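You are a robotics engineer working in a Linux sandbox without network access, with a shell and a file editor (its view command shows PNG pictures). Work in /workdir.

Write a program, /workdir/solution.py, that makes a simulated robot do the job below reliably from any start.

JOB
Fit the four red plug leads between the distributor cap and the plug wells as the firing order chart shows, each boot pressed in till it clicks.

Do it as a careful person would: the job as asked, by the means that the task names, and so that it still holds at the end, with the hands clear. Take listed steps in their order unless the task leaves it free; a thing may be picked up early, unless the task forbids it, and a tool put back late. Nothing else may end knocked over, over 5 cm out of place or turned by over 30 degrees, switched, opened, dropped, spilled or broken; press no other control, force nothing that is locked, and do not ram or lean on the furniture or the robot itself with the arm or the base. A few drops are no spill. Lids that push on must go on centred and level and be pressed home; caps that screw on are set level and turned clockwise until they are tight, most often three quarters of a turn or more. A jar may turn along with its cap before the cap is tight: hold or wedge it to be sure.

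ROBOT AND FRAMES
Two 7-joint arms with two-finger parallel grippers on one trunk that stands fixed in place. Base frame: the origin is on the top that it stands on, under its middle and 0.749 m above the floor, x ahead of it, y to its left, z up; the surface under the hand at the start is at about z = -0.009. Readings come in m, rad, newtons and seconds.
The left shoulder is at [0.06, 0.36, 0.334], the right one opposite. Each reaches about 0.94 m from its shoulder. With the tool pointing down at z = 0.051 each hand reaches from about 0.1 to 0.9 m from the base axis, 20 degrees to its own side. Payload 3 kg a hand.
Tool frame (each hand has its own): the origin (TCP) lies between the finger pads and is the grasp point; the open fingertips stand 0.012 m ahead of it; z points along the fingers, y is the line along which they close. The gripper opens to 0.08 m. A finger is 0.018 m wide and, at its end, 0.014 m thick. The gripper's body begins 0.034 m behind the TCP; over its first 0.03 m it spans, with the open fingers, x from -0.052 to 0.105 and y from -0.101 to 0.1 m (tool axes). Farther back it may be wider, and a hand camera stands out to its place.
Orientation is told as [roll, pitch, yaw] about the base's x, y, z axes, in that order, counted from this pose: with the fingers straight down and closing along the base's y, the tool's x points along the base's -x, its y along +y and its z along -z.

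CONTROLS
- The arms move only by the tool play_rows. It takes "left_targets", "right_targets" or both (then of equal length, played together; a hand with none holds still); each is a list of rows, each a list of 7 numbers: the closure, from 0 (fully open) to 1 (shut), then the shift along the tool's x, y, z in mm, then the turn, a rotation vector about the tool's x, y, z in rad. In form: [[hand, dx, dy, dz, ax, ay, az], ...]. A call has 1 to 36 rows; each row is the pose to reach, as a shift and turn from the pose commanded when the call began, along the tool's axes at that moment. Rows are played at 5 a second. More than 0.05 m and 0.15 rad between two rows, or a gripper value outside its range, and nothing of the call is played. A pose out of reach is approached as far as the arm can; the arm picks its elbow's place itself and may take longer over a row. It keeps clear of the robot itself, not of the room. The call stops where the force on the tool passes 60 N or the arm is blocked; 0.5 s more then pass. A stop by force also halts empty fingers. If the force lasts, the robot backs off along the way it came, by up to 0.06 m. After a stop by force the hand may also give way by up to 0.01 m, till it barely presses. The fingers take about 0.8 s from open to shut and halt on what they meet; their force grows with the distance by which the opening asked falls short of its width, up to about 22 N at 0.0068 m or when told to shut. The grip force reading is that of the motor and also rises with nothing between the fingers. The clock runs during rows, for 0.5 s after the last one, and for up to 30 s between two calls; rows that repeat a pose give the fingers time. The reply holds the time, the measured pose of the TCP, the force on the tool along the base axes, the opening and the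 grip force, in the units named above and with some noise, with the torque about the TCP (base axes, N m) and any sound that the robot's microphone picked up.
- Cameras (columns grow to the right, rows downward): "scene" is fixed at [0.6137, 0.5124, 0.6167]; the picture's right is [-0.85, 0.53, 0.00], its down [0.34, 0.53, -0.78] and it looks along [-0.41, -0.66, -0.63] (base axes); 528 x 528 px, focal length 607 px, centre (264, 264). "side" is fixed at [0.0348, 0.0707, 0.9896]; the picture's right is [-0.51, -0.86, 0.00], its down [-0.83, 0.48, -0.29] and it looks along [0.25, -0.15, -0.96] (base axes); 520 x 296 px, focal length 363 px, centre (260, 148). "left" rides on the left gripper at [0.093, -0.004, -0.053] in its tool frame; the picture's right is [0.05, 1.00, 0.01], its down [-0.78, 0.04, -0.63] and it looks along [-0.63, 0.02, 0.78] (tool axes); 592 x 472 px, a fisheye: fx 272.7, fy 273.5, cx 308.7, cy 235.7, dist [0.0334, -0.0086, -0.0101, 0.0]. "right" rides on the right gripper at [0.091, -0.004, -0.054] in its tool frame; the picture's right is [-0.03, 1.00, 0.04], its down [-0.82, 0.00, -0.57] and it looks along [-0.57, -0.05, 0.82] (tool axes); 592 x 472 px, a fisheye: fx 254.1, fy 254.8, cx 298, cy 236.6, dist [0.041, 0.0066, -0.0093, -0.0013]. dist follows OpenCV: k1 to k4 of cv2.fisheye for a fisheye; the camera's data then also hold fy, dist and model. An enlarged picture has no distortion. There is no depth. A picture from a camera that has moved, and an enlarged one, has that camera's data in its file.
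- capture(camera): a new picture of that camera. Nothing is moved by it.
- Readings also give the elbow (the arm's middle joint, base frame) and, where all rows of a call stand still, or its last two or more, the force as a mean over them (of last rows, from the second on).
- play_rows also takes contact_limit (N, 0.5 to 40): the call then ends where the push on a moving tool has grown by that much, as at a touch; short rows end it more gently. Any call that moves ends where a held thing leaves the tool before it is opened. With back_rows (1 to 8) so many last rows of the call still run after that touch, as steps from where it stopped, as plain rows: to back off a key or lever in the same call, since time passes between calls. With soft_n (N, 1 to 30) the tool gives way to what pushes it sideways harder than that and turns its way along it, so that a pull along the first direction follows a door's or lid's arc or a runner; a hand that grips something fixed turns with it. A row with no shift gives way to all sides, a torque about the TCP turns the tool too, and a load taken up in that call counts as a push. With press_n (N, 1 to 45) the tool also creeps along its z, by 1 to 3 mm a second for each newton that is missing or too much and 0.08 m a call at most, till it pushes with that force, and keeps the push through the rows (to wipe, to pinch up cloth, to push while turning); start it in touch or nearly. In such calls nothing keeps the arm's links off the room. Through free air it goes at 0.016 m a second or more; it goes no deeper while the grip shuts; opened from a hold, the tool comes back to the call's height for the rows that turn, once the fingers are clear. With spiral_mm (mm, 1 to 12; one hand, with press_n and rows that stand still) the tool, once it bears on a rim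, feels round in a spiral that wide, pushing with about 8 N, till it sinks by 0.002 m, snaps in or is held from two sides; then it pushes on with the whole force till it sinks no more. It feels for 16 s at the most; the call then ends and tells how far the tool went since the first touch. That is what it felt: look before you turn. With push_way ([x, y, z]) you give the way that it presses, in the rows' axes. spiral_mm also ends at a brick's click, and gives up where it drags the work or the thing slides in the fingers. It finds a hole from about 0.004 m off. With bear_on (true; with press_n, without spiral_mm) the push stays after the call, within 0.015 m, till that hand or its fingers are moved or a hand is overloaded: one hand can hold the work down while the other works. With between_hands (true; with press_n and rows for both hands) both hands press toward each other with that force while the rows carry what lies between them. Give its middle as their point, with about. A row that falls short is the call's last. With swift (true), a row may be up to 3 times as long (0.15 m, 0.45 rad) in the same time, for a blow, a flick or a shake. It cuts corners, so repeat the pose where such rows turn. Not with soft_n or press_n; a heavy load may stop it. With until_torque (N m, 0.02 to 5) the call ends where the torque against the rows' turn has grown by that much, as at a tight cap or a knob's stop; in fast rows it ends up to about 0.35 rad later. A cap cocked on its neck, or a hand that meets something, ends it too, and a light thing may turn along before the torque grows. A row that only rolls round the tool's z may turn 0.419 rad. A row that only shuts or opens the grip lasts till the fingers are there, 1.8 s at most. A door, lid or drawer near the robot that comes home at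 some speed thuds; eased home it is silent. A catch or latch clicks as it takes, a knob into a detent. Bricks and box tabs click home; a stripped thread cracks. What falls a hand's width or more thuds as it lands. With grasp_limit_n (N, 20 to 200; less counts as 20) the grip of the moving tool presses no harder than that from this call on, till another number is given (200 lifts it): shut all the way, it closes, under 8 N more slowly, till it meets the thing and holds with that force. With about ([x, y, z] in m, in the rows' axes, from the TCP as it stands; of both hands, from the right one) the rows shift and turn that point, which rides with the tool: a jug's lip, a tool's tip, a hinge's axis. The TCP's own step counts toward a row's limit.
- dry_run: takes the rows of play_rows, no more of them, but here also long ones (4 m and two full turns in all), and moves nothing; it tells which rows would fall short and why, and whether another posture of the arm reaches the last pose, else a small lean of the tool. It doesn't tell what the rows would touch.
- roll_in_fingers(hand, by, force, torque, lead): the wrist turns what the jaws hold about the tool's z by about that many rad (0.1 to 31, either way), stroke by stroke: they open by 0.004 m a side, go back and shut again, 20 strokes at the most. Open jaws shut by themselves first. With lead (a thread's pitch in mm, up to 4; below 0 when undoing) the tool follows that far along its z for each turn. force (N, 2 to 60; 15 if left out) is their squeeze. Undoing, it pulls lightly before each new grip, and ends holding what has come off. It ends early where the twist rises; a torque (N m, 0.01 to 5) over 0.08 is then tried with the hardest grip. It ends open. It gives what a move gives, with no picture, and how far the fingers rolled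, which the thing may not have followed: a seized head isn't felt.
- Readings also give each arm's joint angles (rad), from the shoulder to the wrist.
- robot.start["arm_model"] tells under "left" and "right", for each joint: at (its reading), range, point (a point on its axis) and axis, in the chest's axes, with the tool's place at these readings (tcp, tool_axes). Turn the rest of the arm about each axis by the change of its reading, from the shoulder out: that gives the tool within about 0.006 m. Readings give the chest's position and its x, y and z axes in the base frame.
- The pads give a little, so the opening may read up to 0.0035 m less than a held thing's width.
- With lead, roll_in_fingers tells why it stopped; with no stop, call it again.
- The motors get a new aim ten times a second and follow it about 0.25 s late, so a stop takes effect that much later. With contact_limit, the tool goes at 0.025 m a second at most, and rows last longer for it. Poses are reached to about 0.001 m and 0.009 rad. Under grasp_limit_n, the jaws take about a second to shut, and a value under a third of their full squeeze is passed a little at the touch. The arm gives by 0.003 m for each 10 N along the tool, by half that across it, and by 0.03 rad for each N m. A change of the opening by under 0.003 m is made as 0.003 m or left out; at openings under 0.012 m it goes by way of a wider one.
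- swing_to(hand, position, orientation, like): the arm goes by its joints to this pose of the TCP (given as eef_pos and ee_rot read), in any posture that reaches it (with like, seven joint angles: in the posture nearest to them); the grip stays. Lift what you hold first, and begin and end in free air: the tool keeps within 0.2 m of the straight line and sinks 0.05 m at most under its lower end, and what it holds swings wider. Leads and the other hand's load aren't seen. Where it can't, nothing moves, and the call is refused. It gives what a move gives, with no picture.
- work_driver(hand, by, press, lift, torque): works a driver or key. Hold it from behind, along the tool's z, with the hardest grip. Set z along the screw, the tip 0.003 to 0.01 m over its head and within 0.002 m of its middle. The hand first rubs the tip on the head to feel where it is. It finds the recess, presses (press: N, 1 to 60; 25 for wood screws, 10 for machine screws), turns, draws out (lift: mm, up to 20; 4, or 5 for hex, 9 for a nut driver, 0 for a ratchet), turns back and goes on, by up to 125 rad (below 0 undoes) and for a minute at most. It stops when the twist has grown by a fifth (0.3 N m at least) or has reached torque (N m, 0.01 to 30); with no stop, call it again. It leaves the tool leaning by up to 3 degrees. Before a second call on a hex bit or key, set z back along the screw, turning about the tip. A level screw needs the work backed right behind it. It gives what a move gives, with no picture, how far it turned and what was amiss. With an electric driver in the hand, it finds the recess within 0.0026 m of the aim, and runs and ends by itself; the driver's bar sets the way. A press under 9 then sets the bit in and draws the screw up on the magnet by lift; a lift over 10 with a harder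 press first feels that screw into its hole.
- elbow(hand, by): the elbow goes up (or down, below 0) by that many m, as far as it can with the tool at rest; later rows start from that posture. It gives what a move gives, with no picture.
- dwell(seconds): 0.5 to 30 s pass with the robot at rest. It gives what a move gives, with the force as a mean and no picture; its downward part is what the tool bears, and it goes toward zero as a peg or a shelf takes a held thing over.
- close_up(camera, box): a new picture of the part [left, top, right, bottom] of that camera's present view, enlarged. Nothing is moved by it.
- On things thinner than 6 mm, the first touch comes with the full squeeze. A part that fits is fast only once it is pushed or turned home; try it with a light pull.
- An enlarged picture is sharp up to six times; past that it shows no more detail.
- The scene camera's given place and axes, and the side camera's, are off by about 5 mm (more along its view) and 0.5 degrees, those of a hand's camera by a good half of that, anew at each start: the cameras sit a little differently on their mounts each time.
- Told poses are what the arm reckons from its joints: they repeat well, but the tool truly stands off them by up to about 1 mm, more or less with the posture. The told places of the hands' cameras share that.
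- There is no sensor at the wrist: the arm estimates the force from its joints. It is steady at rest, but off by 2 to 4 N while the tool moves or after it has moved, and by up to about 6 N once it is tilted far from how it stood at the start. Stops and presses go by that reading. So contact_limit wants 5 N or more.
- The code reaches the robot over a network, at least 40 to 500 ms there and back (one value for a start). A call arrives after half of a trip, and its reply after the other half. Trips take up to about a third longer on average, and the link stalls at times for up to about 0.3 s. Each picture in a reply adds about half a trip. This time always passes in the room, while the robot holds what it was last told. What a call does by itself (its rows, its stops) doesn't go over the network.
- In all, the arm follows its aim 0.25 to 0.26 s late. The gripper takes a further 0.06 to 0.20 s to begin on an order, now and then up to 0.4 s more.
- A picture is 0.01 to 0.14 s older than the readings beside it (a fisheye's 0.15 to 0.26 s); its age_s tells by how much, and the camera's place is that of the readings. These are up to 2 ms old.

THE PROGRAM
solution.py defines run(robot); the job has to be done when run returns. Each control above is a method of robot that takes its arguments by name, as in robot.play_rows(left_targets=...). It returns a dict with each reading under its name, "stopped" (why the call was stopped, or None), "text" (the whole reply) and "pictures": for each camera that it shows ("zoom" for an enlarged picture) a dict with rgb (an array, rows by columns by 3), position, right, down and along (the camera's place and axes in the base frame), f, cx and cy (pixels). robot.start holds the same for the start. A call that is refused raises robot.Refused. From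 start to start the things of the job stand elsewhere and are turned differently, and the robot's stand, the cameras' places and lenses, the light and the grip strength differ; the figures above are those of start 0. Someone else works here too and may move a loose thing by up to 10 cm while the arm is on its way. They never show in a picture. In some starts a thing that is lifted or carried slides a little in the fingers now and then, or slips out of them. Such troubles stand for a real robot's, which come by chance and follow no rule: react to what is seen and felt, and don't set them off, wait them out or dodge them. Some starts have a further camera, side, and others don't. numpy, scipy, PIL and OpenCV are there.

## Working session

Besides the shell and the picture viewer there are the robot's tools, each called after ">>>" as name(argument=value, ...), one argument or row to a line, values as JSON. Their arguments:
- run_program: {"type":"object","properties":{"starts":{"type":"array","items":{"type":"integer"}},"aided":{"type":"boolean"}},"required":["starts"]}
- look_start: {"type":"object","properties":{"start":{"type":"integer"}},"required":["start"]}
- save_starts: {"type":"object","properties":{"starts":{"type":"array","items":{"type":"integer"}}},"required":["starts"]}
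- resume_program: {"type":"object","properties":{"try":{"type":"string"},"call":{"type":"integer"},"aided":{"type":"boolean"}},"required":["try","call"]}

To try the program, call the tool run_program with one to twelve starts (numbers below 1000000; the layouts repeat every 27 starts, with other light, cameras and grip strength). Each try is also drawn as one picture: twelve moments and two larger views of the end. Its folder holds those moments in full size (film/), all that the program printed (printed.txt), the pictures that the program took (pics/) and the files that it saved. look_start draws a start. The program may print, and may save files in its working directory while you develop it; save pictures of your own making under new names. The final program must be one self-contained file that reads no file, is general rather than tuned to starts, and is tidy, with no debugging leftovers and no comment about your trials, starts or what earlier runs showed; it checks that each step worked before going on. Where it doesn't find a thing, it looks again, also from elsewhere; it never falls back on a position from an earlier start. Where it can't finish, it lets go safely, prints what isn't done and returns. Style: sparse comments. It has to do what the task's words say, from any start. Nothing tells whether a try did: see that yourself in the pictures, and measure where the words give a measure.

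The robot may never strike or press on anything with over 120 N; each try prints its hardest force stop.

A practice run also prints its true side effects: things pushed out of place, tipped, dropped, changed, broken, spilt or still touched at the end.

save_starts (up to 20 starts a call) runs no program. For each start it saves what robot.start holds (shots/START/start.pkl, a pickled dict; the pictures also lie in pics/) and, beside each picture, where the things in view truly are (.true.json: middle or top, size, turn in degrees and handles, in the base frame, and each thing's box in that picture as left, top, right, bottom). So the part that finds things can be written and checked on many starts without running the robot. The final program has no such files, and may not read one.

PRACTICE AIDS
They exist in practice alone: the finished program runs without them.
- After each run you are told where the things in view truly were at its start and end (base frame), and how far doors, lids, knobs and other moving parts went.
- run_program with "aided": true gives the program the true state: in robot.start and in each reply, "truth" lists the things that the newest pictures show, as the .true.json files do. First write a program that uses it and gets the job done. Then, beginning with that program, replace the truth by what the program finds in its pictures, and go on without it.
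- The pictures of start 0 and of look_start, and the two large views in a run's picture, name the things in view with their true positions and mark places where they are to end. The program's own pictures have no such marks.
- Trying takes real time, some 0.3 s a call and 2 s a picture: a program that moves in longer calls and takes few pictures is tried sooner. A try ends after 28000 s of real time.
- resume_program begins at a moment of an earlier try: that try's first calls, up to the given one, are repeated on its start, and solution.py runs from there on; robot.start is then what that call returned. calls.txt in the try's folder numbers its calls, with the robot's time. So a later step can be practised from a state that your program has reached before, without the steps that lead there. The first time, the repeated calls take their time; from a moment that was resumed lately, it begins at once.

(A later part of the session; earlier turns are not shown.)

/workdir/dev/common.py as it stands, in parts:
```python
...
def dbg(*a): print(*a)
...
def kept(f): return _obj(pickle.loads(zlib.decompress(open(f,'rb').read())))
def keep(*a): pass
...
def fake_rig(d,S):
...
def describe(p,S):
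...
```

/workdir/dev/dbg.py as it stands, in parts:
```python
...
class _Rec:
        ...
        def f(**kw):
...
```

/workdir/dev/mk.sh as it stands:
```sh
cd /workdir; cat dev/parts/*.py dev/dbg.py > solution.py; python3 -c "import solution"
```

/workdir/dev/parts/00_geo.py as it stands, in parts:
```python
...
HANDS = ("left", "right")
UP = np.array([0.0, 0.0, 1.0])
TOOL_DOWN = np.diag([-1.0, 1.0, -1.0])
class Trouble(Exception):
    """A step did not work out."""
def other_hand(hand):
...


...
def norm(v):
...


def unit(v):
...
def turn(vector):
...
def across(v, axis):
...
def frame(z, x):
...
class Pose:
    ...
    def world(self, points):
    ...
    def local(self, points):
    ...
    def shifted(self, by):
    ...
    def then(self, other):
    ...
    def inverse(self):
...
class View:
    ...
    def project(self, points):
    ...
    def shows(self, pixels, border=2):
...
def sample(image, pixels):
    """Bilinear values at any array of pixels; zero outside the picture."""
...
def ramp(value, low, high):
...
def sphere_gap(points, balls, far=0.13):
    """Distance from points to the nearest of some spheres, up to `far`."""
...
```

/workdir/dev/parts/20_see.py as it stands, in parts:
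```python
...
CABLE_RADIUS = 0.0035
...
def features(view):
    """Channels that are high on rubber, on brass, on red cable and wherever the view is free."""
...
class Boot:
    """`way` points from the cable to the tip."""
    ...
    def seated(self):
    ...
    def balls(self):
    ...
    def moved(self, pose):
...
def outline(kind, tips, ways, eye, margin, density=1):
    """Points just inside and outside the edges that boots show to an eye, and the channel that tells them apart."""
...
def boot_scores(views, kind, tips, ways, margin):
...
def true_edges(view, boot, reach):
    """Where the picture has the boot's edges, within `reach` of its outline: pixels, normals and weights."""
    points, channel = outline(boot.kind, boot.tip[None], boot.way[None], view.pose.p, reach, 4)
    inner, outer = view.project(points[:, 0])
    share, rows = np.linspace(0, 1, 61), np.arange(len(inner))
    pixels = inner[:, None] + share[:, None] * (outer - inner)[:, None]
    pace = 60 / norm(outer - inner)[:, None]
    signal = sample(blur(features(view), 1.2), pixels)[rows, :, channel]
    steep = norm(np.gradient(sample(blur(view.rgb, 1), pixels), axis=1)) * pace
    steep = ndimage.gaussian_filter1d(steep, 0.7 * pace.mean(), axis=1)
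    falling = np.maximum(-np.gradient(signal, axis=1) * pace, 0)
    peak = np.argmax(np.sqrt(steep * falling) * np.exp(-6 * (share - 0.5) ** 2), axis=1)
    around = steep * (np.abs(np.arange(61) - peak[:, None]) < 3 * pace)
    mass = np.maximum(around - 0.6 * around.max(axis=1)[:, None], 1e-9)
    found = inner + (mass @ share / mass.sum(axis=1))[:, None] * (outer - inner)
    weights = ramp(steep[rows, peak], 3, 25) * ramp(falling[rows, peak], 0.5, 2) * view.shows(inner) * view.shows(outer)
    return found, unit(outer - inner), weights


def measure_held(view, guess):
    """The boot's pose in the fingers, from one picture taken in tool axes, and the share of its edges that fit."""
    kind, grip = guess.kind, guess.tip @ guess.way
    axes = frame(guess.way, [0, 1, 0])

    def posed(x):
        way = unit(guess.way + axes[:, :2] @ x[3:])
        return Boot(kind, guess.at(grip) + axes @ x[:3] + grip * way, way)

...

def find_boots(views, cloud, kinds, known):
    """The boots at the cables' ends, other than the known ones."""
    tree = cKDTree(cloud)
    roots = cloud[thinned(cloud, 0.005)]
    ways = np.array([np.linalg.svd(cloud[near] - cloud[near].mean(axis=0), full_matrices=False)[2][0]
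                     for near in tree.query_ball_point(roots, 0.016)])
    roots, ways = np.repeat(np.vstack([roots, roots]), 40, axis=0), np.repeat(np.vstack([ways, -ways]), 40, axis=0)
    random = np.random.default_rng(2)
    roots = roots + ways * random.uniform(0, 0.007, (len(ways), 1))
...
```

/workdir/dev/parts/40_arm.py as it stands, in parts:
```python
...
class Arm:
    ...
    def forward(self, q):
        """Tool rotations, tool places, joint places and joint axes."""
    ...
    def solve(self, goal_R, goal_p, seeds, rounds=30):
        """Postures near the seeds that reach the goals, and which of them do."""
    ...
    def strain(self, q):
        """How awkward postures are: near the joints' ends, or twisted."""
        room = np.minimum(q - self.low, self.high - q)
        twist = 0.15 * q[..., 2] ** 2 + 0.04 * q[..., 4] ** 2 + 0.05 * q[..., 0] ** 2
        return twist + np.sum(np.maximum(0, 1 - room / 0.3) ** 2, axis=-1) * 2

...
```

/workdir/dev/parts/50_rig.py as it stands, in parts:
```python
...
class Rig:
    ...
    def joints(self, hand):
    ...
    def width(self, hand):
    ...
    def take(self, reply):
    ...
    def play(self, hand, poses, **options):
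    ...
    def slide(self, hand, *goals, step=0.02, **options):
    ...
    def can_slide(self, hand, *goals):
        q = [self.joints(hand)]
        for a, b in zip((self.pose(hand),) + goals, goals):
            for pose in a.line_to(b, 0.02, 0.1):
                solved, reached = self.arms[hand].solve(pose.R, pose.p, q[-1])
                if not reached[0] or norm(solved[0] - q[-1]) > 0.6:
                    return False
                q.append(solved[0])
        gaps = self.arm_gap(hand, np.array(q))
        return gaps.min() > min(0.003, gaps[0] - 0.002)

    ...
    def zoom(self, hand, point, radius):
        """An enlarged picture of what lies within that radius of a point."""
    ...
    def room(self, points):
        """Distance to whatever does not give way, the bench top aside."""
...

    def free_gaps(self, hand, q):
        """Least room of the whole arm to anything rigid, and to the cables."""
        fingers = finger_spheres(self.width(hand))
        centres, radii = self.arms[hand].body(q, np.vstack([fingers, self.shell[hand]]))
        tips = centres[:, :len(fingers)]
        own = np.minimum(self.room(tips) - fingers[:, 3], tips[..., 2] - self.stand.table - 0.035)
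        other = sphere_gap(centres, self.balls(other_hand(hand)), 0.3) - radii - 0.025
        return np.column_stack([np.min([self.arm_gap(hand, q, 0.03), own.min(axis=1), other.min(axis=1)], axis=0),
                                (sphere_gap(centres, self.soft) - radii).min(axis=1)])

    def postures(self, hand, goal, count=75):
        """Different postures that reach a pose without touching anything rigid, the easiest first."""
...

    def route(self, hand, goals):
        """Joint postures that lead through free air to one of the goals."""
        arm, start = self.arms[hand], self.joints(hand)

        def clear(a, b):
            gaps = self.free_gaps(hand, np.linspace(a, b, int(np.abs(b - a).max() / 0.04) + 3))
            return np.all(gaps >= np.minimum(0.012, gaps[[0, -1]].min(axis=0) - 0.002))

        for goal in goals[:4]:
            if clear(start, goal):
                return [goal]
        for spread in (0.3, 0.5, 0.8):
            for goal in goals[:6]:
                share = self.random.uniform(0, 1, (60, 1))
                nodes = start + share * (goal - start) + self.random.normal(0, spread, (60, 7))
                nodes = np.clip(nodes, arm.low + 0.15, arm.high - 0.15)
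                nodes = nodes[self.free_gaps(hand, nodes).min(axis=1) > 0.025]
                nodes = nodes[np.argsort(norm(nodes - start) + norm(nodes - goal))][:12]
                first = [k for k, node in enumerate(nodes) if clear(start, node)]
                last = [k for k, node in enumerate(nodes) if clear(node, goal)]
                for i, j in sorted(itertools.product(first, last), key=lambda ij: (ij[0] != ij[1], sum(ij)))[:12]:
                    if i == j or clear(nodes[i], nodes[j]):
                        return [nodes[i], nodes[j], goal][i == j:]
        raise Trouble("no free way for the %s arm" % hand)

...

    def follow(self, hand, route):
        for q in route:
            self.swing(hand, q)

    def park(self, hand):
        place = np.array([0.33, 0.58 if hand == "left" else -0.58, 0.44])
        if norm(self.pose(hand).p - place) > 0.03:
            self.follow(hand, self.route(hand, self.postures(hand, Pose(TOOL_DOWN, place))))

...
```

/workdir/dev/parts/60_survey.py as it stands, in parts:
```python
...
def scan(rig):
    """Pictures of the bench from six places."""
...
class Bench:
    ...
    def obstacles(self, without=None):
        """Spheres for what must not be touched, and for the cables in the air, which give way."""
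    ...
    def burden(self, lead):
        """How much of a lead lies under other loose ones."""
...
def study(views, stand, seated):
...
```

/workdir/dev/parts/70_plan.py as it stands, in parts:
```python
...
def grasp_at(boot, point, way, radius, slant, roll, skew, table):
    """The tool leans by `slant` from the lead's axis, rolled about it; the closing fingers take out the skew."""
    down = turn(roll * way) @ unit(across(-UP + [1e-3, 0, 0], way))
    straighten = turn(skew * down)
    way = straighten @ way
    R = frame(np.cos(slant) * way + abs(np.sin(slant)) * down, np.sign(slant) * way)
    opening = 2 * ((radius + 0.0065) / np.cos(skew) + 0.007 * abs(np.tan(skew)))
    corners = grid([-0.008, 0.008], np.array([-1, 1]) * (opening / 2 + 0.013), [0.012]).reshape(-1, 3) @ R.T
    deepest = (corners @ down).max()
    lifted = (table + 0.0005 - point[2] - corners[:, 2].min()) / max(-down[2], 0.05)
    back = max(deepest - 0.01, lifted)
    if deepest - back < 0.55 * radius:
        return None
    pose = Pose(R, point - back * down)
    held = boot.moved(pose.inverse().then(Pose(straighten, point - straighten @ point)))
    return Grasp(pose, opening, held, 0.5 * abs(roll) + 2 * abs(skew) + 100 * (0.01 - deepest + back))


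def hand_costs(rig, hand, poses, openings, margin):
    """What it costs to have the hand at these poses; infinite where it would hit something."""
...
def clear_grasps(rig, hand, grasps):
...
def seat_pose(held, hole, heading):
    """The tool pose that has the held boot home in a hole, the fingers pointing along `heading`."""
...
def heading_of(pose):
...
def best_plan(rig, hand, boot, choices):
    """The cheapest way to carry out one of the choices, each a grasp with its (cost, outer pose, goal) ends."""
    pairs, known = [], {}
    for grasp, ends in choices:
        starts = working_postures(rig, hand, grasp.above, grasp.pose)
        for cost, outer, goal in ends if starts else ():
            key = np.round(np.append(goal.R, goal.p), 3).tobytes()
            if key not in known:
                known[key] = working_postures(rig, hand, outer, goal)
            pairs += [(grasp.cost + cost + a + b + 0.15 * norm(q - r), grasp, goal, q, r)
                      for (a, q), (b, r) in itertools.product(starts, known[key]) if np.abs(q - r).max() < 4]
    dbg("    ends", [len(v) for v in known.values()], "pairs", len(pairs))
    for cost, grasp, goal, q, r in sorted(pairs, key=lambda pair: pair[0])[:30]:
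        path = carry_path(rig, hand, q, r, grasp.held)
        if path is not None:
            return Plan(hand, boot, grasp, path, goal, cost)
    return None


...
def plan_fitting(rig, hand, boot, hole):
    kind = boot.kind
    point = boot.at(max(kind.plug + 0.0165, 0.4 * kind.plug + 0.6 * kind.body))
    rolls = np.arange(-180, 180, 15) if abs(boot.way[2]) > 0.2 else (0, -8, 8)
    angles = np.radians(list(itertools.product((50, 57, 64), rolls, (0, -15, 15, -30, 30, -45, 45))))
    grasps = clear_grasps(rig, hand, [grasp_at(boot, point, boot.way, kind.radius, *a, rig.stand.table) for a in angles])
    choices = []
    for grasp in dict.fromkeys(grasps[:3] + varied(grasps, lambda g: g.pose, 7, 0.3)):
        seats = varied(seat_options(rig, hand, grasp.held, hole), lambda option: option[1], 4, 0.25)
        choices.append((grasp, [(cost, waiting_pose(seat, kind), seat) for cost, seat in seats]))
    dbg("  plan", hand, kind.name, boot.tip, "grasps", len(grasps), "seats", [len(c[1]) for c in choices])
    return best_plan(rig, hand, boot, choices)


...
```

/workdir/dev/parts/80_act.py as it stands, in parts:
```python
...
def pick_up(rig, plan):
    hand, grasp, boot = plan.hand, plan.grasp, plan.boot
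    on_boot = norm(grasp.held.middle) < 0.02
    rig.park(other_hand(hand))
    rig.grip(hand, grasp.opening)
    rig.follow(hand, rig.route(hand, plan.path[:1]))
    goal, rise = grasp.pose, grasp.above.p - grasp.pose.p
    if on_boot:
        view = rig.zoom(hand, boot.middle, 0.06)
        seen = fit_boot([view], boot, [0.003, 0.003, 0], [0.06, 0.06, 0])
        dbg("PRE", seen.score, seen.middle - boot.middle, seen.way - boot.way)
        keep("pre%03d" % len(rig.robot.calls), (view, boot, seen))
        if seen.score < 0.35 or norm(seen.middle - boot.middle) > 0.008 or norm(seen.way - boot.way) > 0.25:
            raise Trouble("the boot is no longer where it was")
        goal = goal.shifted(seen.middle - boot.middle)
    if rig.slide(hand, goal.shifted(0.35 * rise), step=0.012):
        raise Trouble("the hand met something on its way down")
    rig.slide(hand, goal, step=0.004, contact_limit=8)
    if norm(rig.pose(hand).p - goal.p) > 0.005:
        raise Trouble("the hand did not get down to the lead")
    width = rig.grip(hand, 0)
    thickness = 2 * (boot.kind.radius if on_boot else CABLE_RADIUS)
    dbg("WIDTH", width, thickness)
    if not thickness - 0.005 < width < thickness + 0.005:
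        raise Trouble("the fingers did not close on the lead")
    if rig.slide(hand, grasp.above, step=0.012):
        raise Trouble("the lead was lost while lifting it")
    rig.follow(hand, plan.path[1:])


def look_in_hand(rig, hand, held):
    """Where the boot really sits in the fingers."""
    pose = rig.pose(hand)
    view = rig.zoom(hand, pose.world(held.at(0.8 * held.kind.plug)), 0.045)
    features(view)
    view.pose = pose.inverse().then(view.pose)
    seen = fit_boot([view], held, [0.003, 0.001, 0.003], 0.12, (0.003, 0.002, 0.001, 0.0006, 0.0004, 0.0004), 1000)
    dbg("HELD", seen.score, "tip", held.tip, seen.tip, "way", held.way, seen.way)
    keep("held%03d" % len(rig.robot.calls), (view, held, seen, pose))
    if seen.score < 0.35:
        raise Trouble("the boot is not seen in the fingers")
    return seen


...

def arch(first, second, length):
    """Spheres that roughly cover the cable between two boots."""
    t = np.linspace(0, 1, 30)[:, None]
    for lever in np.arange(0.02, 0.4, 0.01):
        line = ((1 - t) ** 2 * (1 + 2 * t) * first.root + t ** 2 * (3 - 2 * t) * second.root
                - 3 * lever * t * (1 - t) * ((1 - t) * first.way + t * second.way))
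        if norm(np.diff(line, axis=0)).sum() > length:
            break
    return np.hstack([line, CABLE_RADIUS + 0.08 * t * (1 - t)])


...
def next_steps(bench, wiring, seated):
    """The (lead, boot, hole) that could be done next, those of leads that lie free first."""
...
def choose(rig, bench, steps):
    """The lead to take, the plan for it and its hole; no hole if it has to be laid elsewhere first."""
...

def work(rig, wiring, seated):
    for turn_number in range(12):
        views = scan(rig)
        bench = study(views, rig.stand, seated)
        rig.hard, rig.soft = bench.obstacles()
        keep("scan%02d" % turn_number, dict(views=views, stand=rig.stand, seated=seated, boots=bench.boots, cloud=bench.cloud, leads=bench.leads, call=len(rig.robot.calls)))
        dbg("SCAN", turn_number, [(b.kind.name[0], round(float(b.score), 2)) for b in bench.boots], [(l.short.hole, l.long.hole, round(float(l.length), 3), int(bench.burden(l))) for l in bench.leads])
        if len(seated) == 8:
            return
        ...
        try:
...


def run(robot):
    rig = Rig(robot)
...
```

```bash
cd /workdir && python3 - <<'E'
p='dev/parts/50_rig.py'; s=open(p).read()
a=s.index("    def route(self"); b=s.index("    def follow(self")
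s=s[:a]+'''    def route(self, hand, goals, brush=0.0):
        """Joint postures that lead through free air to one of the goals; cables may be brushed by that much."""
        arm, start = self.arms[hand], self.joints(hand)
        margins = np.array([0.012, 0.012 - brush])

        def clear(a, b):
            q = np.linspace(a, b, int(np.abs(b - a).max() / 0.04) + 3)
            gaps, places = self.free_gaps(hand, q), arm.forward(q)[1]
            near_ends = [gaps[k] - 0.003 + 0.12 * norm(places - places[k])[:, None] for k in (0, -1)]
            return np.all(gaps >= np.minimum(margins, np.min(near_ends, axis=0)))

        def beside(q):
            pose = arm.pose(q)
            places = pose.p + self.random.normal(0.06 * (UP - pose.R[:, 2]), 0.05, (15, 3))
            return arm.solve(pose.R, places, np.tile(q, (15, 1)), 6)[0]

        for goal in goals[:4]:
            if clear(start, goal):
                return [goal]
        for spread, goal in itertools.product((0.3, 0.5, 0.8), goals[:4]):
            between = start + self.random.uniform(0, 1, (60, 1)) * (goal - start) + self.random.normal(0, spread, (60, 7))
            nodes = []
            for group, count in ((np.clip(between, arm.low + 0.15, arm.high - 0.15), 10), (beside(start), 4), (beside(goal), 4)):
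                group = group[np.all(self.free_gaps(hand, group) > margins + 0.01, axis=1)]
                nodes += list(group[np.argsort(norm(group - start) + norm(group - goal))][:count])
            first = [k for k, node in enumerate(nodes) if clear(start, node)]
            last = [k for k, node in enumerate(nodes) if clear(node, goal)]
            for i, j in sorted(itertools.product(first, last), key=lambda ij: (ij[0] != ij[1], sum(ij)))[:12]:
                if i == j or clear(nodes[i], nodes[j]):
                    return [nodes[i], nodes[j], goal][i == j:]
        raise Trouble("no free way for the %s arm" % hand)

    def travel(self, hand, goals):
        try:
            route = self.route(hand, goals)
        except Trouble:
            route = self.route(hand, goals, 0.03)
        self.follow(hand, route)

    def swing(self, hand, q, depth=2):
        arm, start = self.arms[hand], self.joints(hand)
        track = arm.forward(np.linspace(start, q, 12))[1]
        bulge = norm(track - np.linspace(track[0], track[-1], 12)).max()
        if depth == 0 or (bulge < 0.15 and track[:, 2].min() > min(track[0, 2], track[-1, 2]) - 0.04):
            goal = arm.pose(q)
            angles = Rotation.from_matrix(goal.R @ TOOL_DOWN).as_euler("xyz")
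            try:
                return self.insist(self.take(self.robot.swing_to(hand=hand, position=goal.p.tolist(),
                                                                 orientation=angles.tolist(), like=q.tolist())))
            except self.robot.Refused:
                if depth == 0:
                    return self.insist(self.slide(hand, *map(arm.pose, np.linspace(start, q, 5)[1:])))
        self.swing(hand, (start + q) / 2, depth - 1)
        return self.swing(hand, q, depth - 1)

    @staticmethod
    def insist(stopped):
        if stopped:
            raise Trouble("a move was %s" % stopped.split(";")[0])

    def back_off(self, hand, distance, toward):
        """Move straight into freer air, roughly in that direction."""
        arm, pose = self.arms[hand], self.pose(hand)
        ways = unit(unit(toward) + self.random.normal(0, 0.5, (40, 3)) * np.linspace(0, 1, 40)[:, None])
        q, merit = np.tile(self.joints(hand), (40, 1)), 0.03 * ways @ unit(toward)
        least = min(self.free_gaps(hand, q[0])[0, 0] - 0.002, 0.002)
        for share in np.linspace(0, 1, 7)[1:]:
            q, reached = arm.solve(pose.R, pose.p + share * distance * ways, q)
            gaps = np.minimum(self.free_gaps(hand, q), 0.02)
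            merit += np.where(reached & (gaps[:, 0] > least), gaps @ [0.2, 0.1], -np.inf)
        if merit.max() > -np.inf:
            self.slide(hand, pose.shifted(distance * ways[merit.argmax()]), step=0.008, contact_limit=25)

'''+s[b:]
s=s.replace("self.follow(hand, self.route(hand, self.postures(hand, Pose(TOOL_DOWN, place))))","self.travel(hand, self.postures(hand, Pose(TOOL_DOWN, place)))")
s+='''
    def watch(self, hand, target, blind):
        """Bring the camera to where it has a free view of the target, across the direction `blind`."""
        arm, mount, count = self.arms[hand], self.mount(hand), 6000
        ways = unit(self.random.normal([0, 0, 0.7], [1, 1, 0.3], (count, 3)))
        distances = self.random.uniform(0.17, 0.42, count)
        R = frame(-ways, self.random.normal(size=(count, 3))) @ turn(self.random.uniform([-0.5, -0.6, 0], [0, 0.6, 0], (count, 3)))
        R = R @ mount.R.T
        p = target + distances[:, None] * ways - R @ mount.p
        costs = 4 * distances + 2.5 * (ways @ blind) ** 2 + 2 * ways[:, 2] ** 2
        some = np.flatnonzero((R[:, 2, 2] < -0.55) & (np.abs(ways @ blind) < 0.8) & (ways[:, 2] < 0.8))
        steps = np.arange(0.016, 0.17, 0.008)
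        sight = target + steps[:, None] * ways[some, None]
        costs[some] += 1.5 * ramp(sphere_gap(sight, self.soft).min(axis=1), 0.015, 0)
        free = np.minimum(self.room(sight), sphere_gap(sight, self.balls(other_hand(hand)))) > np.minimum(0.3 * steps, 0.015)
        some = some[free.all(axis=1)]
        q, reached = arm.solve(R[some], p[some], np.tile(self.joints(hand), (len(some), 1)))
        costs = costs[some] + 0.5 * arm.strain(q) + 0.1 * norm(q - self.joints(hand))
        usable = reached & (self.free_gaps(hand, q).min(axis=1) > 0.035)
        try:
            route = self.route(hand, q[usable][np.argsort(costs[usable])])
        except Trouble:
            return False
        self.follow(hand, route)
        return True
'''
open(p,'w').write(s)

p='dev/parts/40_arm.py'; s=open(p).read()
s=s.replace("""        return twist + np.sum(np.maximum(0, 1 - room / 0.3) ** 2, axis=-1) * 2""","""        return twist + np.sum(np.maximum(0, 1 - room / 0.3) ** 2, axis=-1) * 2 + 2 * ramp(q[..., 5], 0.55, 0.15)""")
open(p,'w').write(s)

p='dev/parts/70_plan.py'; s=open(p).read()
s=s.replace("""    point = boot.at(max(kind.plug + 0.0165, 0.4 * kind.plug + 0.6 * kind.body))
""","""    hold = max(kind.plug + 0.0165, 0.45 * kind.plug + 0.55 * kind.body)
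""")
s=s.replace("(0, -15, 15, -30, 30, -45, 45))))","(0, -15, 15, -28, 28))))")
s=s.replace("""    grasps = clear_grasps(rig, hand, [grasp_at(boot, point, boot.way, kind.radius, *a, rig.stand.table) for a in angles])""",
"""    grasps = [grasp_at(boot, boot.at(hold - 0.011 * abs(a[2])), boot.way, kind.radius, *a, rig.stand.table) for a in angles]
    grasps = clear_grasps(rig, hand, grasps)""")
s=s.replace("held = boot.moved(pose.inverse().then(Pose(straighten, point - straighten @ point)))","held = boot.moved(pose.inverse().then(Pose(straighten, point - straighten @ point + 0.011 * abs(skew) * way)))")
s=s.replace('''    dbg("    ends", [len(v) for v in known.values()], "pairs", len(pairs))\n''','')
open(p,'w').write(s)

p='dev/parts/20_see.py'; s=open(p).read()
a=s.index("def measure_held("); b=s.index("def find_boots(")
s=s[:a]+'''def measure_held(views, guess):
    """The boot's pose in the fingers, from pictures in tool axes; its score is the share of its edges that fit."""
    kind, grip = guess.kind, guess.tip @ guess.way
    axes = frame(guess.way, [0, 1, 0])
    spread = np.array([0.001, 0.002, 0.005, 0.03, 0.13])

    def posed(x):
        way = unit(guess.way + x[..., 3:] @ axes[:, :2].T)
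        return Boot(kind, guess.at(grip) + x[..., :3] @ axes.T + grip * way, way)

    def misses(x, edges):
        boot = posed(x[None])
        pixels = [view.project(outline(kind, boot.tip, boot.way, view.pose.p, 0, 4)[0][0, 0]) for view in views]
        return np.array([np.sum((at - found) * normals, axis=1) * norm(view.pose.p) / view.f[0]
                         for view, at, (found, normals, _) in zip(views, pixels, edges)])

    def residuals(x, edges, weights, noise):
        off = misses(x, edges) / noise
        return np.append(0.5 * weights * off / np.sqrt(1 + off ** 2 / 4), x / spread)

    starts = np.random.default_rng(4).normal(0, spread, (6000, 5))
    scores = boot_scores(views, kind, posed(starts).tip, posed(starts).way, 0.0015)
    fits = []
    for x in starts[np.argsort(0.005 * norm(starts / spread) ** 2 - scores)[:5]]:
        for reach, noise in ((0.003, 5e-4), (0.002, 3e-4), (0.0015, 2e-4)):
            edges = [true_edges(view, posed(x), reach) for view in views]
            weights = np.array([edge[2] for edge in edges])
            x = least_squares(residuals, x, x_scale=spread, max_nfev=6, args=(edges, weights, noise)).x
        fits.append(posed(x))
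        fits[-1].score = np.mean(np.sqrt(weights) * np.exp(-(misses(x, edges) / 5e-4) ** 2))
    return max(fits, key=lambda boot: boot.score)


'''+s[b:]
s=s.replace("ramp(falling[rows, peak], 0.5, 2) * view.shows(inner) * view.shows(outer)","ramp(falling[rows, peak], 0.5, 2) * sample(features(view), found)[:, 3]")
open(p,'w').write(s)

p='dev/parts/80_act.py'; s=open(p).read()
a=s.index("def look_in_hand("); b=s.index("def arch(")
s=s[:a]+'''def look_in_hand(rig, hand, held, cameras):
    """Where the boot really sits in the fingers."""
    if rig.width(hand) < 2 * held.kind.radius - 0.005:
        raise Trouble("the boot slipped out of the fingers")
    pose = rig.pose(hand)
    views = [rig.zoom(camera, pose.world(held.at(0.4 * held.kind.length)), 0.8 * held.kind.length) for camera in cameras]
    for view in views:
        features(view)
        view.pose = pose.inverse().then(view.pose)
    seen = measure_held(views, held)
    A = frame(held.way, [0, 1, 0])
    dbg("HELD", len(views), "%.2f" % seen.score, "tip", ((seen.tip - held.tip) @ A * 1000).round(1), "tilt", np.degrees(seen.way @ A)[:2].round(1))
    keep("held%03d" % len(rig.robot.calls), (views, held, seen, pose))
    if seen.score < 0.12:
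        raise Trouble("the boot is not seen in the fingers")
    return seen


def hover(rig, hand, held, mouth, height):
    """Hold the boot upright with its tip at that height over a hole; gives the pose that has it home."""
    for swerve in (0, 0.1, -0.1, 0.2, -0.2, 0.35, -0.35, 0.5, -0.5):
        pose = rig.pose(hand)
        seat = seat_pose(held, mouth, turn(swerve * UP) @ heading_of(pose))
        heights = [max(height, (pose.world(held.tip)[2] - mouth[2] + height) / 2), height]
        stages = [seat.shifted((held.kind.plug + h) * UP) for h in heights]
        if hand_costs(rig, hand, [seat.shifted(0.003 * UP)], [rig.width(hand)], -0.003)[0] < np.inf and rig.can_slide(hand, *stages, seat):
            rig.insist(rig.slide(hand, *stages, step=0.005, contact_limit=20))
            return seat
    raise Trouble("the boot cannot be brought upright over its hole")


def press(rig, hand, seat):
    """Feel for the hole and push the boot in; tells whether it clicked."""
    rig.sounds, down = "", (seat.R.T @ -UP).tolist()
    rig.play(hand, [rig.pose(hand)] * 11, press_n=28, spiral_mm=4, push_way=down)
    off = rig.pose(hand).p - seat.p
    dbg("PRESS", rig.sounds, (off @ frame(UP, heading_of(seat)) * 1000).round(1))
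    if "snap" not in rig.sounds and norm(off[:2]) < 0.004 and -0.004 < off[2] < 0.008:
        rig.play(hand, [rig.pose(hand)] * 8, press_n=45, push_way=down)
        dbg("PRESS2", rig.sounds, ((rig.pose(hand).p - seat.p) @ frame(UP, heading_of(seat)) * 1000).round(1))
    return "snap" in rig.sounds


def insert(rig, plan, hole):
    hand, held, mouth = plan.hand, plan.grasp.held, rig.stand.holes[hole]
    cameras = HANDS if rig.watch(other_hand(hand), rig.pose(hand).world(held.at(0.005)), heading_of(plan.goal)) else [hand]
    for _ in range(3):
        held = look_in_hand(rig, hand, held, cameras)
        hover(rig, hand, held, mouth, 0.014)
        held = look_in_hand(rig, hand, held, cameras)
        seat = hover(rig, hand, held, mouth, 0.003)
        if press(rig, hand, seat):
            keep("home%03d" % len(rig.robot.calls), ([rig.zoom(c, mouth + 0.012 * UP, 0.04) for c in cameras], hole))
            return Boot(held.kind, mouth - held.kind.plug * UP, -UP, 1.0, hole)
        keep("fail%03d" % len(rig.robot.calls), [rig.zoom(c, mouth, 0.045) for c in cameras])
        pose = rig.pose(hand)
        rig.insist(rig.slide(hand, pose.shifted((seat.p[2] - pose.p[2] + held.kind.plug + 0.025) * UP), step=0.005))
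    raise Trouble("the boot did not click")


def put_back(rig, plan):
    """Carry the boot back to where it was taken."""
    hand = plan.hand
    rig.insist(rig.slide(hand, rig.arms[hand].pose(plan.path[-1]), step=0.008))
    rig.park(other_hand(hand))
    rig.follow(hand, plan.path[-2::-1])
    rig.slide(hand, plan.grasp.pose.shifted(0.003 * UP), step=0.005, contact_limit=7)


def withdraw(rig, hand, away):
    """Let go and move the hand out into free air."""
    rig.grip(hand, rig.width(hand) + 0.009)
    backward = -rig.pose(hand).R[:, 2]
    rig.back_off(hand, 0.035, backward)
    rig.back_off(hand, 0.06, backward + 0.5 * UP + away)


def lay_down(rig, plan):
    rig.slide(plan.hand, plan.goal, step=0.005, contact_limit=7)


'''+s[b:]
s=s.replace("rig.follow(hand, rig.route(hand, plan.path[:1]))","rig.travel(hand, plan.path[:1])")
a=s.index("def work("); b=s.index("def run(")
s=s[:a]+'''def carry_out(rig, bench, lead, plan, hole, seated):
    mate = lead.long if plan.boot is lead.short else lead.short
    try:
        pick_up(rig, plan)
        rig.hard, rig.soft = bench.obstacles(lead)
        if hole is None:
            lay_down(rig, plan)
            return
        try:
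            seated.append(insert(rig, plan, hole))
        except Trouble as trouble:
            dbg("TROUBLE0", trouble)
            if rig.width(plan.hand) > CABLE_RADIUS:
                put_back(rig, plan)
            raise
        rig.hard = np.vstack([rig.hard, seated[-1].balls()])
        rig.soft = np.vstack([rig.soft, arch(seated[-1], mate, lead.length)])
    finally:
        if rig.closure[plan.hand] == 1 or norm(rig.pose(plan.hand).p - plan.grasp.pose.p) < 0.05:
            withdraw(rig, plan.hand, 0.5 * unit(across(plan.goal.p - mate.root, UP)))


def work(rig, wiring, seated):
    for turn_number in range(14):
        try:
            views = scan(rig)
            bench = study(views, rig.stand, seated)
            rig.hard, rig.soft = bench.obstacles()
            keep("scan%02d" % turn_number, dict(views=views, stand=rig.stand, seated=seated, boots=bench.boots, cloud=bench.cloud, leads=bench.leads, call=len(rig.robot.calls)))
            dbg("SCAN", turn_number, " ".join("%s%.2f" % (b.kind.name[0], b.score) for b in bench.boots if not b.seated), [(l.short.hole, l.long.hole, round(float(l.length), 3), int(bench.burden(l))) for l in bench.leads])
            if len(seated) == 8:
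                return
            lead, plan, hole = choose(rig, bench, next_steps(bench, wiring, seated))
            dbg("PLAN", hole, plan.boot.kind.name, rig.stand.pose.local(plan.boot.middle).round(3), plan.boot.way.round(2), describe(plan, rig.stand), "#%d" % len(rig.robot.calls))
            carry_out(rig, bench, lead, plan, hole, seated)
        except Trouble as trouble:
            dbg("TROUBLE", trouble)
            print(trouble)


'''+s[b:]
open(p,'w').write(s)
p='dev/parts/50_rig.py'; s=open(p).read()
s=s.replace("return gaps.min() > min(0.003, gaps[0] - 0.002)","return gaps.min() > min(-0.003, gaps[0] - 0.002)")
open(p,'w').write(s)
E
sh dev/mk.sh; cat > dev/c7.py <<'E'
exec(open('/workdir/dev/common.py').read())
for d,k,h,sc in (('0',60,'left',0),('0',143,'right',2),('21',145,'left',3),('9',59,'right',0)):
    d='runs/010_start'+d; o=kept(d+'/scan%02d.bin'%sc); rig=fake_rig(d,o['stand'])
    rig.reading=rig.robot.calls[k][2]
    rig.follow=lambda hand,route: print('route',len(route),route[-1],rig.arms[hand].pose(route[-1]).p-rig.pose(h).p,rig.arms[hand].pose(route[-1]).R[:,2])
    t=time.time(); print(rig.watch(other_hand(h),rig.pose(h).p-.025*UP,heading_of(rig.pose(h))),time.time()-t)
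    rig.slide=lambda hand,g,**k: print('back',g.p-rig.pose(h).p)
    rig.back_off(h,.035,-rig.pose(h).R[:,2])
E
python3 dev/c7.py
```

```text
False 0.12948203086853027
back [-0.0246  0.011   0.0224]
False 0.11370491981506348
back [-0.0306 -0.0073  0.0153]
False 0.15440988540649414
back [-0.0296  0.0106  0.0153]
False 0.12636017799377441
back [-0.0253 -0.0092  0.0224]
```

```bash
cd /workdir && python3 - <<'E'
p='dev/parts/50_rig.py'; s=open(p).read()
s=s.replace("""        usable = reached & (self.free_gaps(hand, q).min(axis=1) > 0.035)
""","""        usable = reached & (self.free_gaps(hand, q, 0.06).min(axis=1) > 0.02)
""")
s=s.replace("def free_gaps(self, hand, q):","def free_gaps(self, hand, q, apart=0.025):").replace("0.3) - radii - 0.025","0.3) - radii - apart")
open(p,'w').write(s)
E
sh dev/mk.sh; python3 dev/c7.py
```

```text
route 1 [ 1.452  -0.7227 -1.253   2.8195  0.2385  0.3277 -2.4265] [ 0.0164 -0.1638  0.0932] [ 0.0638  0.7118 -0.6995]
True 0.14624476432800293
back [-0.0246  0.011   0.0224]
route 1 [ 0.4377  0.0727 -0.1246  2.6501  1.4314  0.8021 -0.7256] [ 0.0066  0.1743 -0.0115] [-0.0352 -0.7305 -0.682 ]
True 0.12001895904541016
back [-0.0306 -0.0073  0.0153]
route 1 [ 1.2124 -0.633  -1.1077  2.828   0.929   0.3775 -1.9455] [ 0.0404 -0.2829  0.0717] [ 0.2229  0.7751 -0.5912]
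True 0.13875842094421387
back [-0.0296  0.0106  0.0153]
route 1 [ 0.1785 -0.5502 -0.8413  2.893   0.3302  0.7349 -1.2612] [-0.0429  0.3243  0.0591] [ 0.2617 -0.5219 -0.8119]
True 0.12487554550170898
back [-0.0253 -0.0092  0.0224]
```

```bash
cd /workdir && sed -i 's/costs = costs\[some\] + 0.5 \* arm.strain(q)/costs = costs[some] + arm.strain(q)/' dev/parts/50_rig.py && sh dev/mk.sh && cat > dev/sum.sh <<'E'
#!/bin/sh
for d in "$@"; do echo "== $d"; grep -E "^(SCAN|PLAN|HELD|PRESS|TROUBLE|cpu|Traceback|CHECK)|REFUSED|passed its limit" $d/dbg.txt | sed -e 's/None/-/g' -e 's/heard: //' -e 's/  */ /g' -e 's/^\(#[0-9]* [a-z_]* [a-z]*\).*passed its limit at \([0-9]*\) N.*/STOP \1 \2N/' | cut -c1-170; done
E
chmod +x dev/sum.sh
```

```text
(no output)
```

>>> run_program(
  starts=[0,9,21,3],
  aided=true,
)

```text
start 0: the program ran to its end; ended at 549 s after 325 calls; force stops 0; side effects: ig lead2 well is still touched; ig lead2 is still touched; picture: runs/011_start0/film.png
truly, at the start (base frame, m): plug lead middle [0.203, -0.009, -0.004]; short lead boot middle [0.225, 0.207, -0.001], turned -6.0 degrees; long lead boot middle [0.178, -0.238, 0.001], turned -6.0 degrees; plug lead middle [0.219, -0.115, -0.004]; short lead boot middle [0.254, 0.1, -0.001], turned -9.0 degrees; long lead boot middle [0.182, -0.342, 0.001], turned -9.0 degrees; plug lead middle [0.276, -0.168, -0.002]; short lead boot middle [0.295, 0.047, -0.001], turned 5.0 degrees; long lead boot middle [0.285, -0.395, 0.001], turned 11.0 degrees; plug lead middle [0.309, -0.009, -0.001]; short lead boot middle [0.4, 0.185, -0.001], turned -33.0 degrees; long lead boot middle [0.26, -0.232, 0.01], turned 0.0 degrees; firing order chart middle [0.591, -0.137, 0.121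], turned -103.0 degrees; shimmed tappet middle [0.42, -0.525, 0.004], turned -53.0 degrees; shimmed tappet middle [0.306, -0.536, 0.004], turned -110.0 degrees; shimmed tappet middle [0.244, -0.484, 0.004], turned -127.0 degrees
truly, at the end (base frame, m): plug lead middle [0.203, -0.009, -0.004]; short lead boot middle [0.224, 0.207, -0.001], turned -6.0 degrees; long lead boot middle [0.178, -0.238, 0.001], turned -6.0 degrees; plug lead middle [0.452, 0.125, 0.225]; short lead boot middle [0.448, 0.1, 0.014], turned 17.0 degrees; long lead boot middle [0.515, 0.064, 0.377], turned -111.0 degrees; plug lead middle [0.276, -0.168, -0.002]; short lead boot middle [0.298, 0.046, -0.001], turned 3.0 degrees; long lead boot middle [0.285, -0.395, 0.001], turned 11.0 degrees; plug lead middle [0.308, -0.009, 0.0]; short lead boot middle [0.396, 0.188, -0.001], turned -31.0 degrees; long lead boot middle [0.261, -0.232, 0.01], turned 1.0 degrees; firing order chart middle [0.591, -0.137, 0.121], turned -103.0 degrees
no way to take the next boot
no way to take the next boot
no way to take the next boot
no way to take the next boot
no way to take the next boot
no way to take the next boot
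no way to take the next boot
no way to take the next boot
no way to take the next boot
no way to take the next boot
no way to take the next boot
no way to take the next boot
seated 1

start 9: the program ran to its end; ended at 1127 s after 692 calls; force stops 0; side effects: none; picture: runs/011_start9/film.png
truly, at the start (base frame, m): plug lead middle [0.177, 0.082, -0.004]; short lead boot middle [0.168, 0.301, -0.002], turned 2.0 degrees; long lead boot middle [0.187, -0.15, 0.001], turned 2.0 degrees; plug lead middle [0.218, 0.105, -0.002]; short lead boot middle [0.216, 0.324, -0.002], turned -2.0 degrees; long lead boot middle [0.227, -0.127, 0.001], turned -176.0 degrees; plug lead middle [0.259, -0.014, -0.004]; short lead boot middle [0.278, 0.205, -0.002], turned -5.0 degrees; long lead boot middle [0.239, -0.245, 0.001], turned -4.0 degrees; plug lead middle [0.334, 0.091, -0.004]; short lead boot middle [0.333, 0.31, -0.002], turned 0.0 degrees; long lead boot middle [0.334, -0.142, 0.001], turned 0.0 degrees; shimmed tappet middle [0.536, -0.324, 0.003], turned -108.0 degrees; firing order chart middle [0.633, -0.002, 0.123], turned -91.0 degrees; shimmed tappet middle [0.495, -0.37, 0.003], turned -56.0 degrees; camshaft middle [0.438, -0.473, 0.028], turned -175.0 degrees
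truly, at the end (base frame, m): plug lead middle [0.356, -0.015, 0.149]; short lead boot middle [0.4, 0.107, 0.085], turned 49.0 degrees; long lead boot middle [0.265, -0.149, 0.023], turned 137.0 degrees; plug lead middle [0.411, 0.081, 0.193]; short lead boot middle [0.396, 0.151, 0.086], turned 73.0 degrees; long lead boot middle [0.429, 0.018, 0.06], turned 77.0 degrees; plug lead middle [0.449, 0.029, 0.181]; short lead boot middle [0.441, 0.154, 0.085], turned 40.0 degrees; long lead boot middle [0.438, -0.084, 0.06], turned -169.0 degrees; plug lead middle [0.447, -0.016, 0.181]; short lead boot middle [0.444, 0.11, 0.085], turned 48.0 degrees; long lead boot middle [0.442, -0.136, 0.06], turned -173.0 degrees; firing order chart middle [0.633, -0.002, 0.123], turned -91.0 degrees; shimmed tappet middle [0.379, -0.336, 0.003], turned -51.0 degrees
the boot did not click
the boot is no longer where it was
the boot is no longer where it was
the fingers did not close on the lead
the boot did not click
the boot did not click
seated 7

start 21: the program ran to its end; ended at 1075 s after 606 calls; force stops 1, the hardest at 74 N; side effects: none; picture: runs/011_start21/film.png
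truly, at the start (base frame, m): plug lead middle [0.194, 0.077, 0.003]; short lead boot middle [0.245, 0.29, 0.006], turned -13.0 degrees; long lead boot middle [0.14, -0.15, 0.008], turned -13.0 degrees; plug lead middle [0.257, 0.212, 0.003]; short lead boot middle [0.276, 0.431, 0.006], turned -5.0 degrees; long lead boot middle [0.237, -0.02, 0.008], turned -5.0 degrees; plug lead middle [0.324, 0.071, 0.003]; short lead boot middle [0.307, 0.29, 0.006], turned 4.0 degrees; long lead boot middle [0.342, -0.162, 0.008], turned 5.0 degrees; plug lead middle [0.37, 0.263, 0.003]; short lead boot middle [0.39, 0.482, 0.006], turned -5.0 degrees; long lead boot middle [0.354, 0.03, 0.008], turned -4.0 degrees; firing order chart middle [0.671, 0.193, 0.125], turned -87.0 degrees; shimmed tappet middle [0.476, -0.191, 0.011], turned -110.0 degrees
truly, at the end (base frame, m): plug lead middle [0.261, 0.11, 0.005]; short lead boot middle [0.243, 0.327, 0.007], turned 9.0 degrees; long lead boot middle [0.276, -0.123, 0.008], turned -173.0 degrees; plug lead middle [0.445, 0.12, 0.188]; short lead boot middle [0.469, 0.245, 0.095], turned 56.0 degrees; long lead boot middle [0.426, -0.002, 0.069], turned 159.0 degrees; plug lead middle [0.392, 0.218, 0.189]; short lead boot middle [0.428, 0.295, 0.095], turned 53.0 degrees; long lead boot middle [0.439, 0.155, 0.069], turned 71.0 degrees; plug lead middle [0.457, 0.167, 0.192]; short lead boot middle [0.473, 0.29, 0.094], turned -12.0 degrees; long lead boot middle [0.43, 0.05, 0.07], turned -143.0 degrees; firing order chart middle [0.671, 0.193, 0.125], turned -87.0 degrees
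a pose was out of reach
the boot cannot be brought upright over its hole
a pose was out of reach
the boot cannot be brought upright over its hole
a move was stopped (left hand): the force on the tool passed its limit at 74 N (the readings are from after the stop)
the boot cannot be brought upright over its hole
seated 6

start 3: the program ran to its end; ended at 1132 s after 620 calls; force stops 0; side effects: none; picture: runs/011_start3/film.png
truly, at the start (base frame, m): plug lead middle [0.162, -0.103, 0.003]; short lead boot middle [0.137, 0.116, 0.005], turned 6.0 degrees; long lead boot middle [0.187, -0.335, 0.008], turned 6.0 degrees; plug lead middle [0.238, 0.092, 0.005]; short lead boot middle [0.247, 0.311, 0.005], turned 0.0 degrees; long lead boot middle [0.2, -0.137, 0.008], turned -24.0 degrees; plug lead middle [0.237, -0.062, 0.003]; short lead boot middle [0.189, 0.152, 0.005], turned 13.0 degrees; long lead boot middle [0.287, -0.289, 0.008], turned 12.0 degrees; plug lead middle [0.31, -0.086, 0.003]; short lead boot middle [0.268, 0.13, 0.005], turned 11.0 degrees; long lead boot middle [0.353, -0.315, 0.008], turned 11.0 degrees; shimmed tappet middle [0.515, -0.326, 0.01], turned -67.0 degrees; shimmed tappet middle [0.474, -0.372, 0.01], turned -93.0 degrees; camshaft middle [0.486, -0.475, 0.036], turned -165.0 degrees; shimmed tappet middle [0.405, -0.389, 0.01], turned -94.0 degrees
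truly, at the end (base frame, m): plug lead middle [0.364, 0.068, 0.201]; short lead boot middle [0.336, 0.136, 0.094], turned 139.0 degrees; long lead boot middle [0.392, 0.007, 0.068], turned 112.0 degrees; plug lead middle [0.398, 0.026, 0.188]; short lead boot middle [0.38, 0.147, 0.094], turned 58.0 degrees; long lead boot middle [0.419, -0.094, 0.068], turned 46.0 degrees; plug lead middle [0.408, -0.026, 0.187]; short lead boot middle [0.391, 0.103, 0.094], turned 53.0 degrees; long lead boot middle [0.432, -0.145, 0.068], turned 133.0 degrees; plug lead middle [0.299, -0.049, 0.128]; short lead boot middle [0.347, 0.091, 0.094], turned 60.0 degrees; long lead boot middle [0.22, -0.229, 0.021], turned 146.0 degrees; shimmed tappet middle [0.405, -0.389, 0.01], turned -94.0 degrees; shimmed tappet middle [0.362, -0.441, 0.01], turned -83.0 degrees; shimmed tappet middle [0.474, -0.372, 0.01], turned -93.0 degrees; shimmed tappet middle [0.515, -0.326, 0.01], turned -67.0 degrees
the boot did not click
the boot is no longer where it was
no way to take the next boot
seated 7
```

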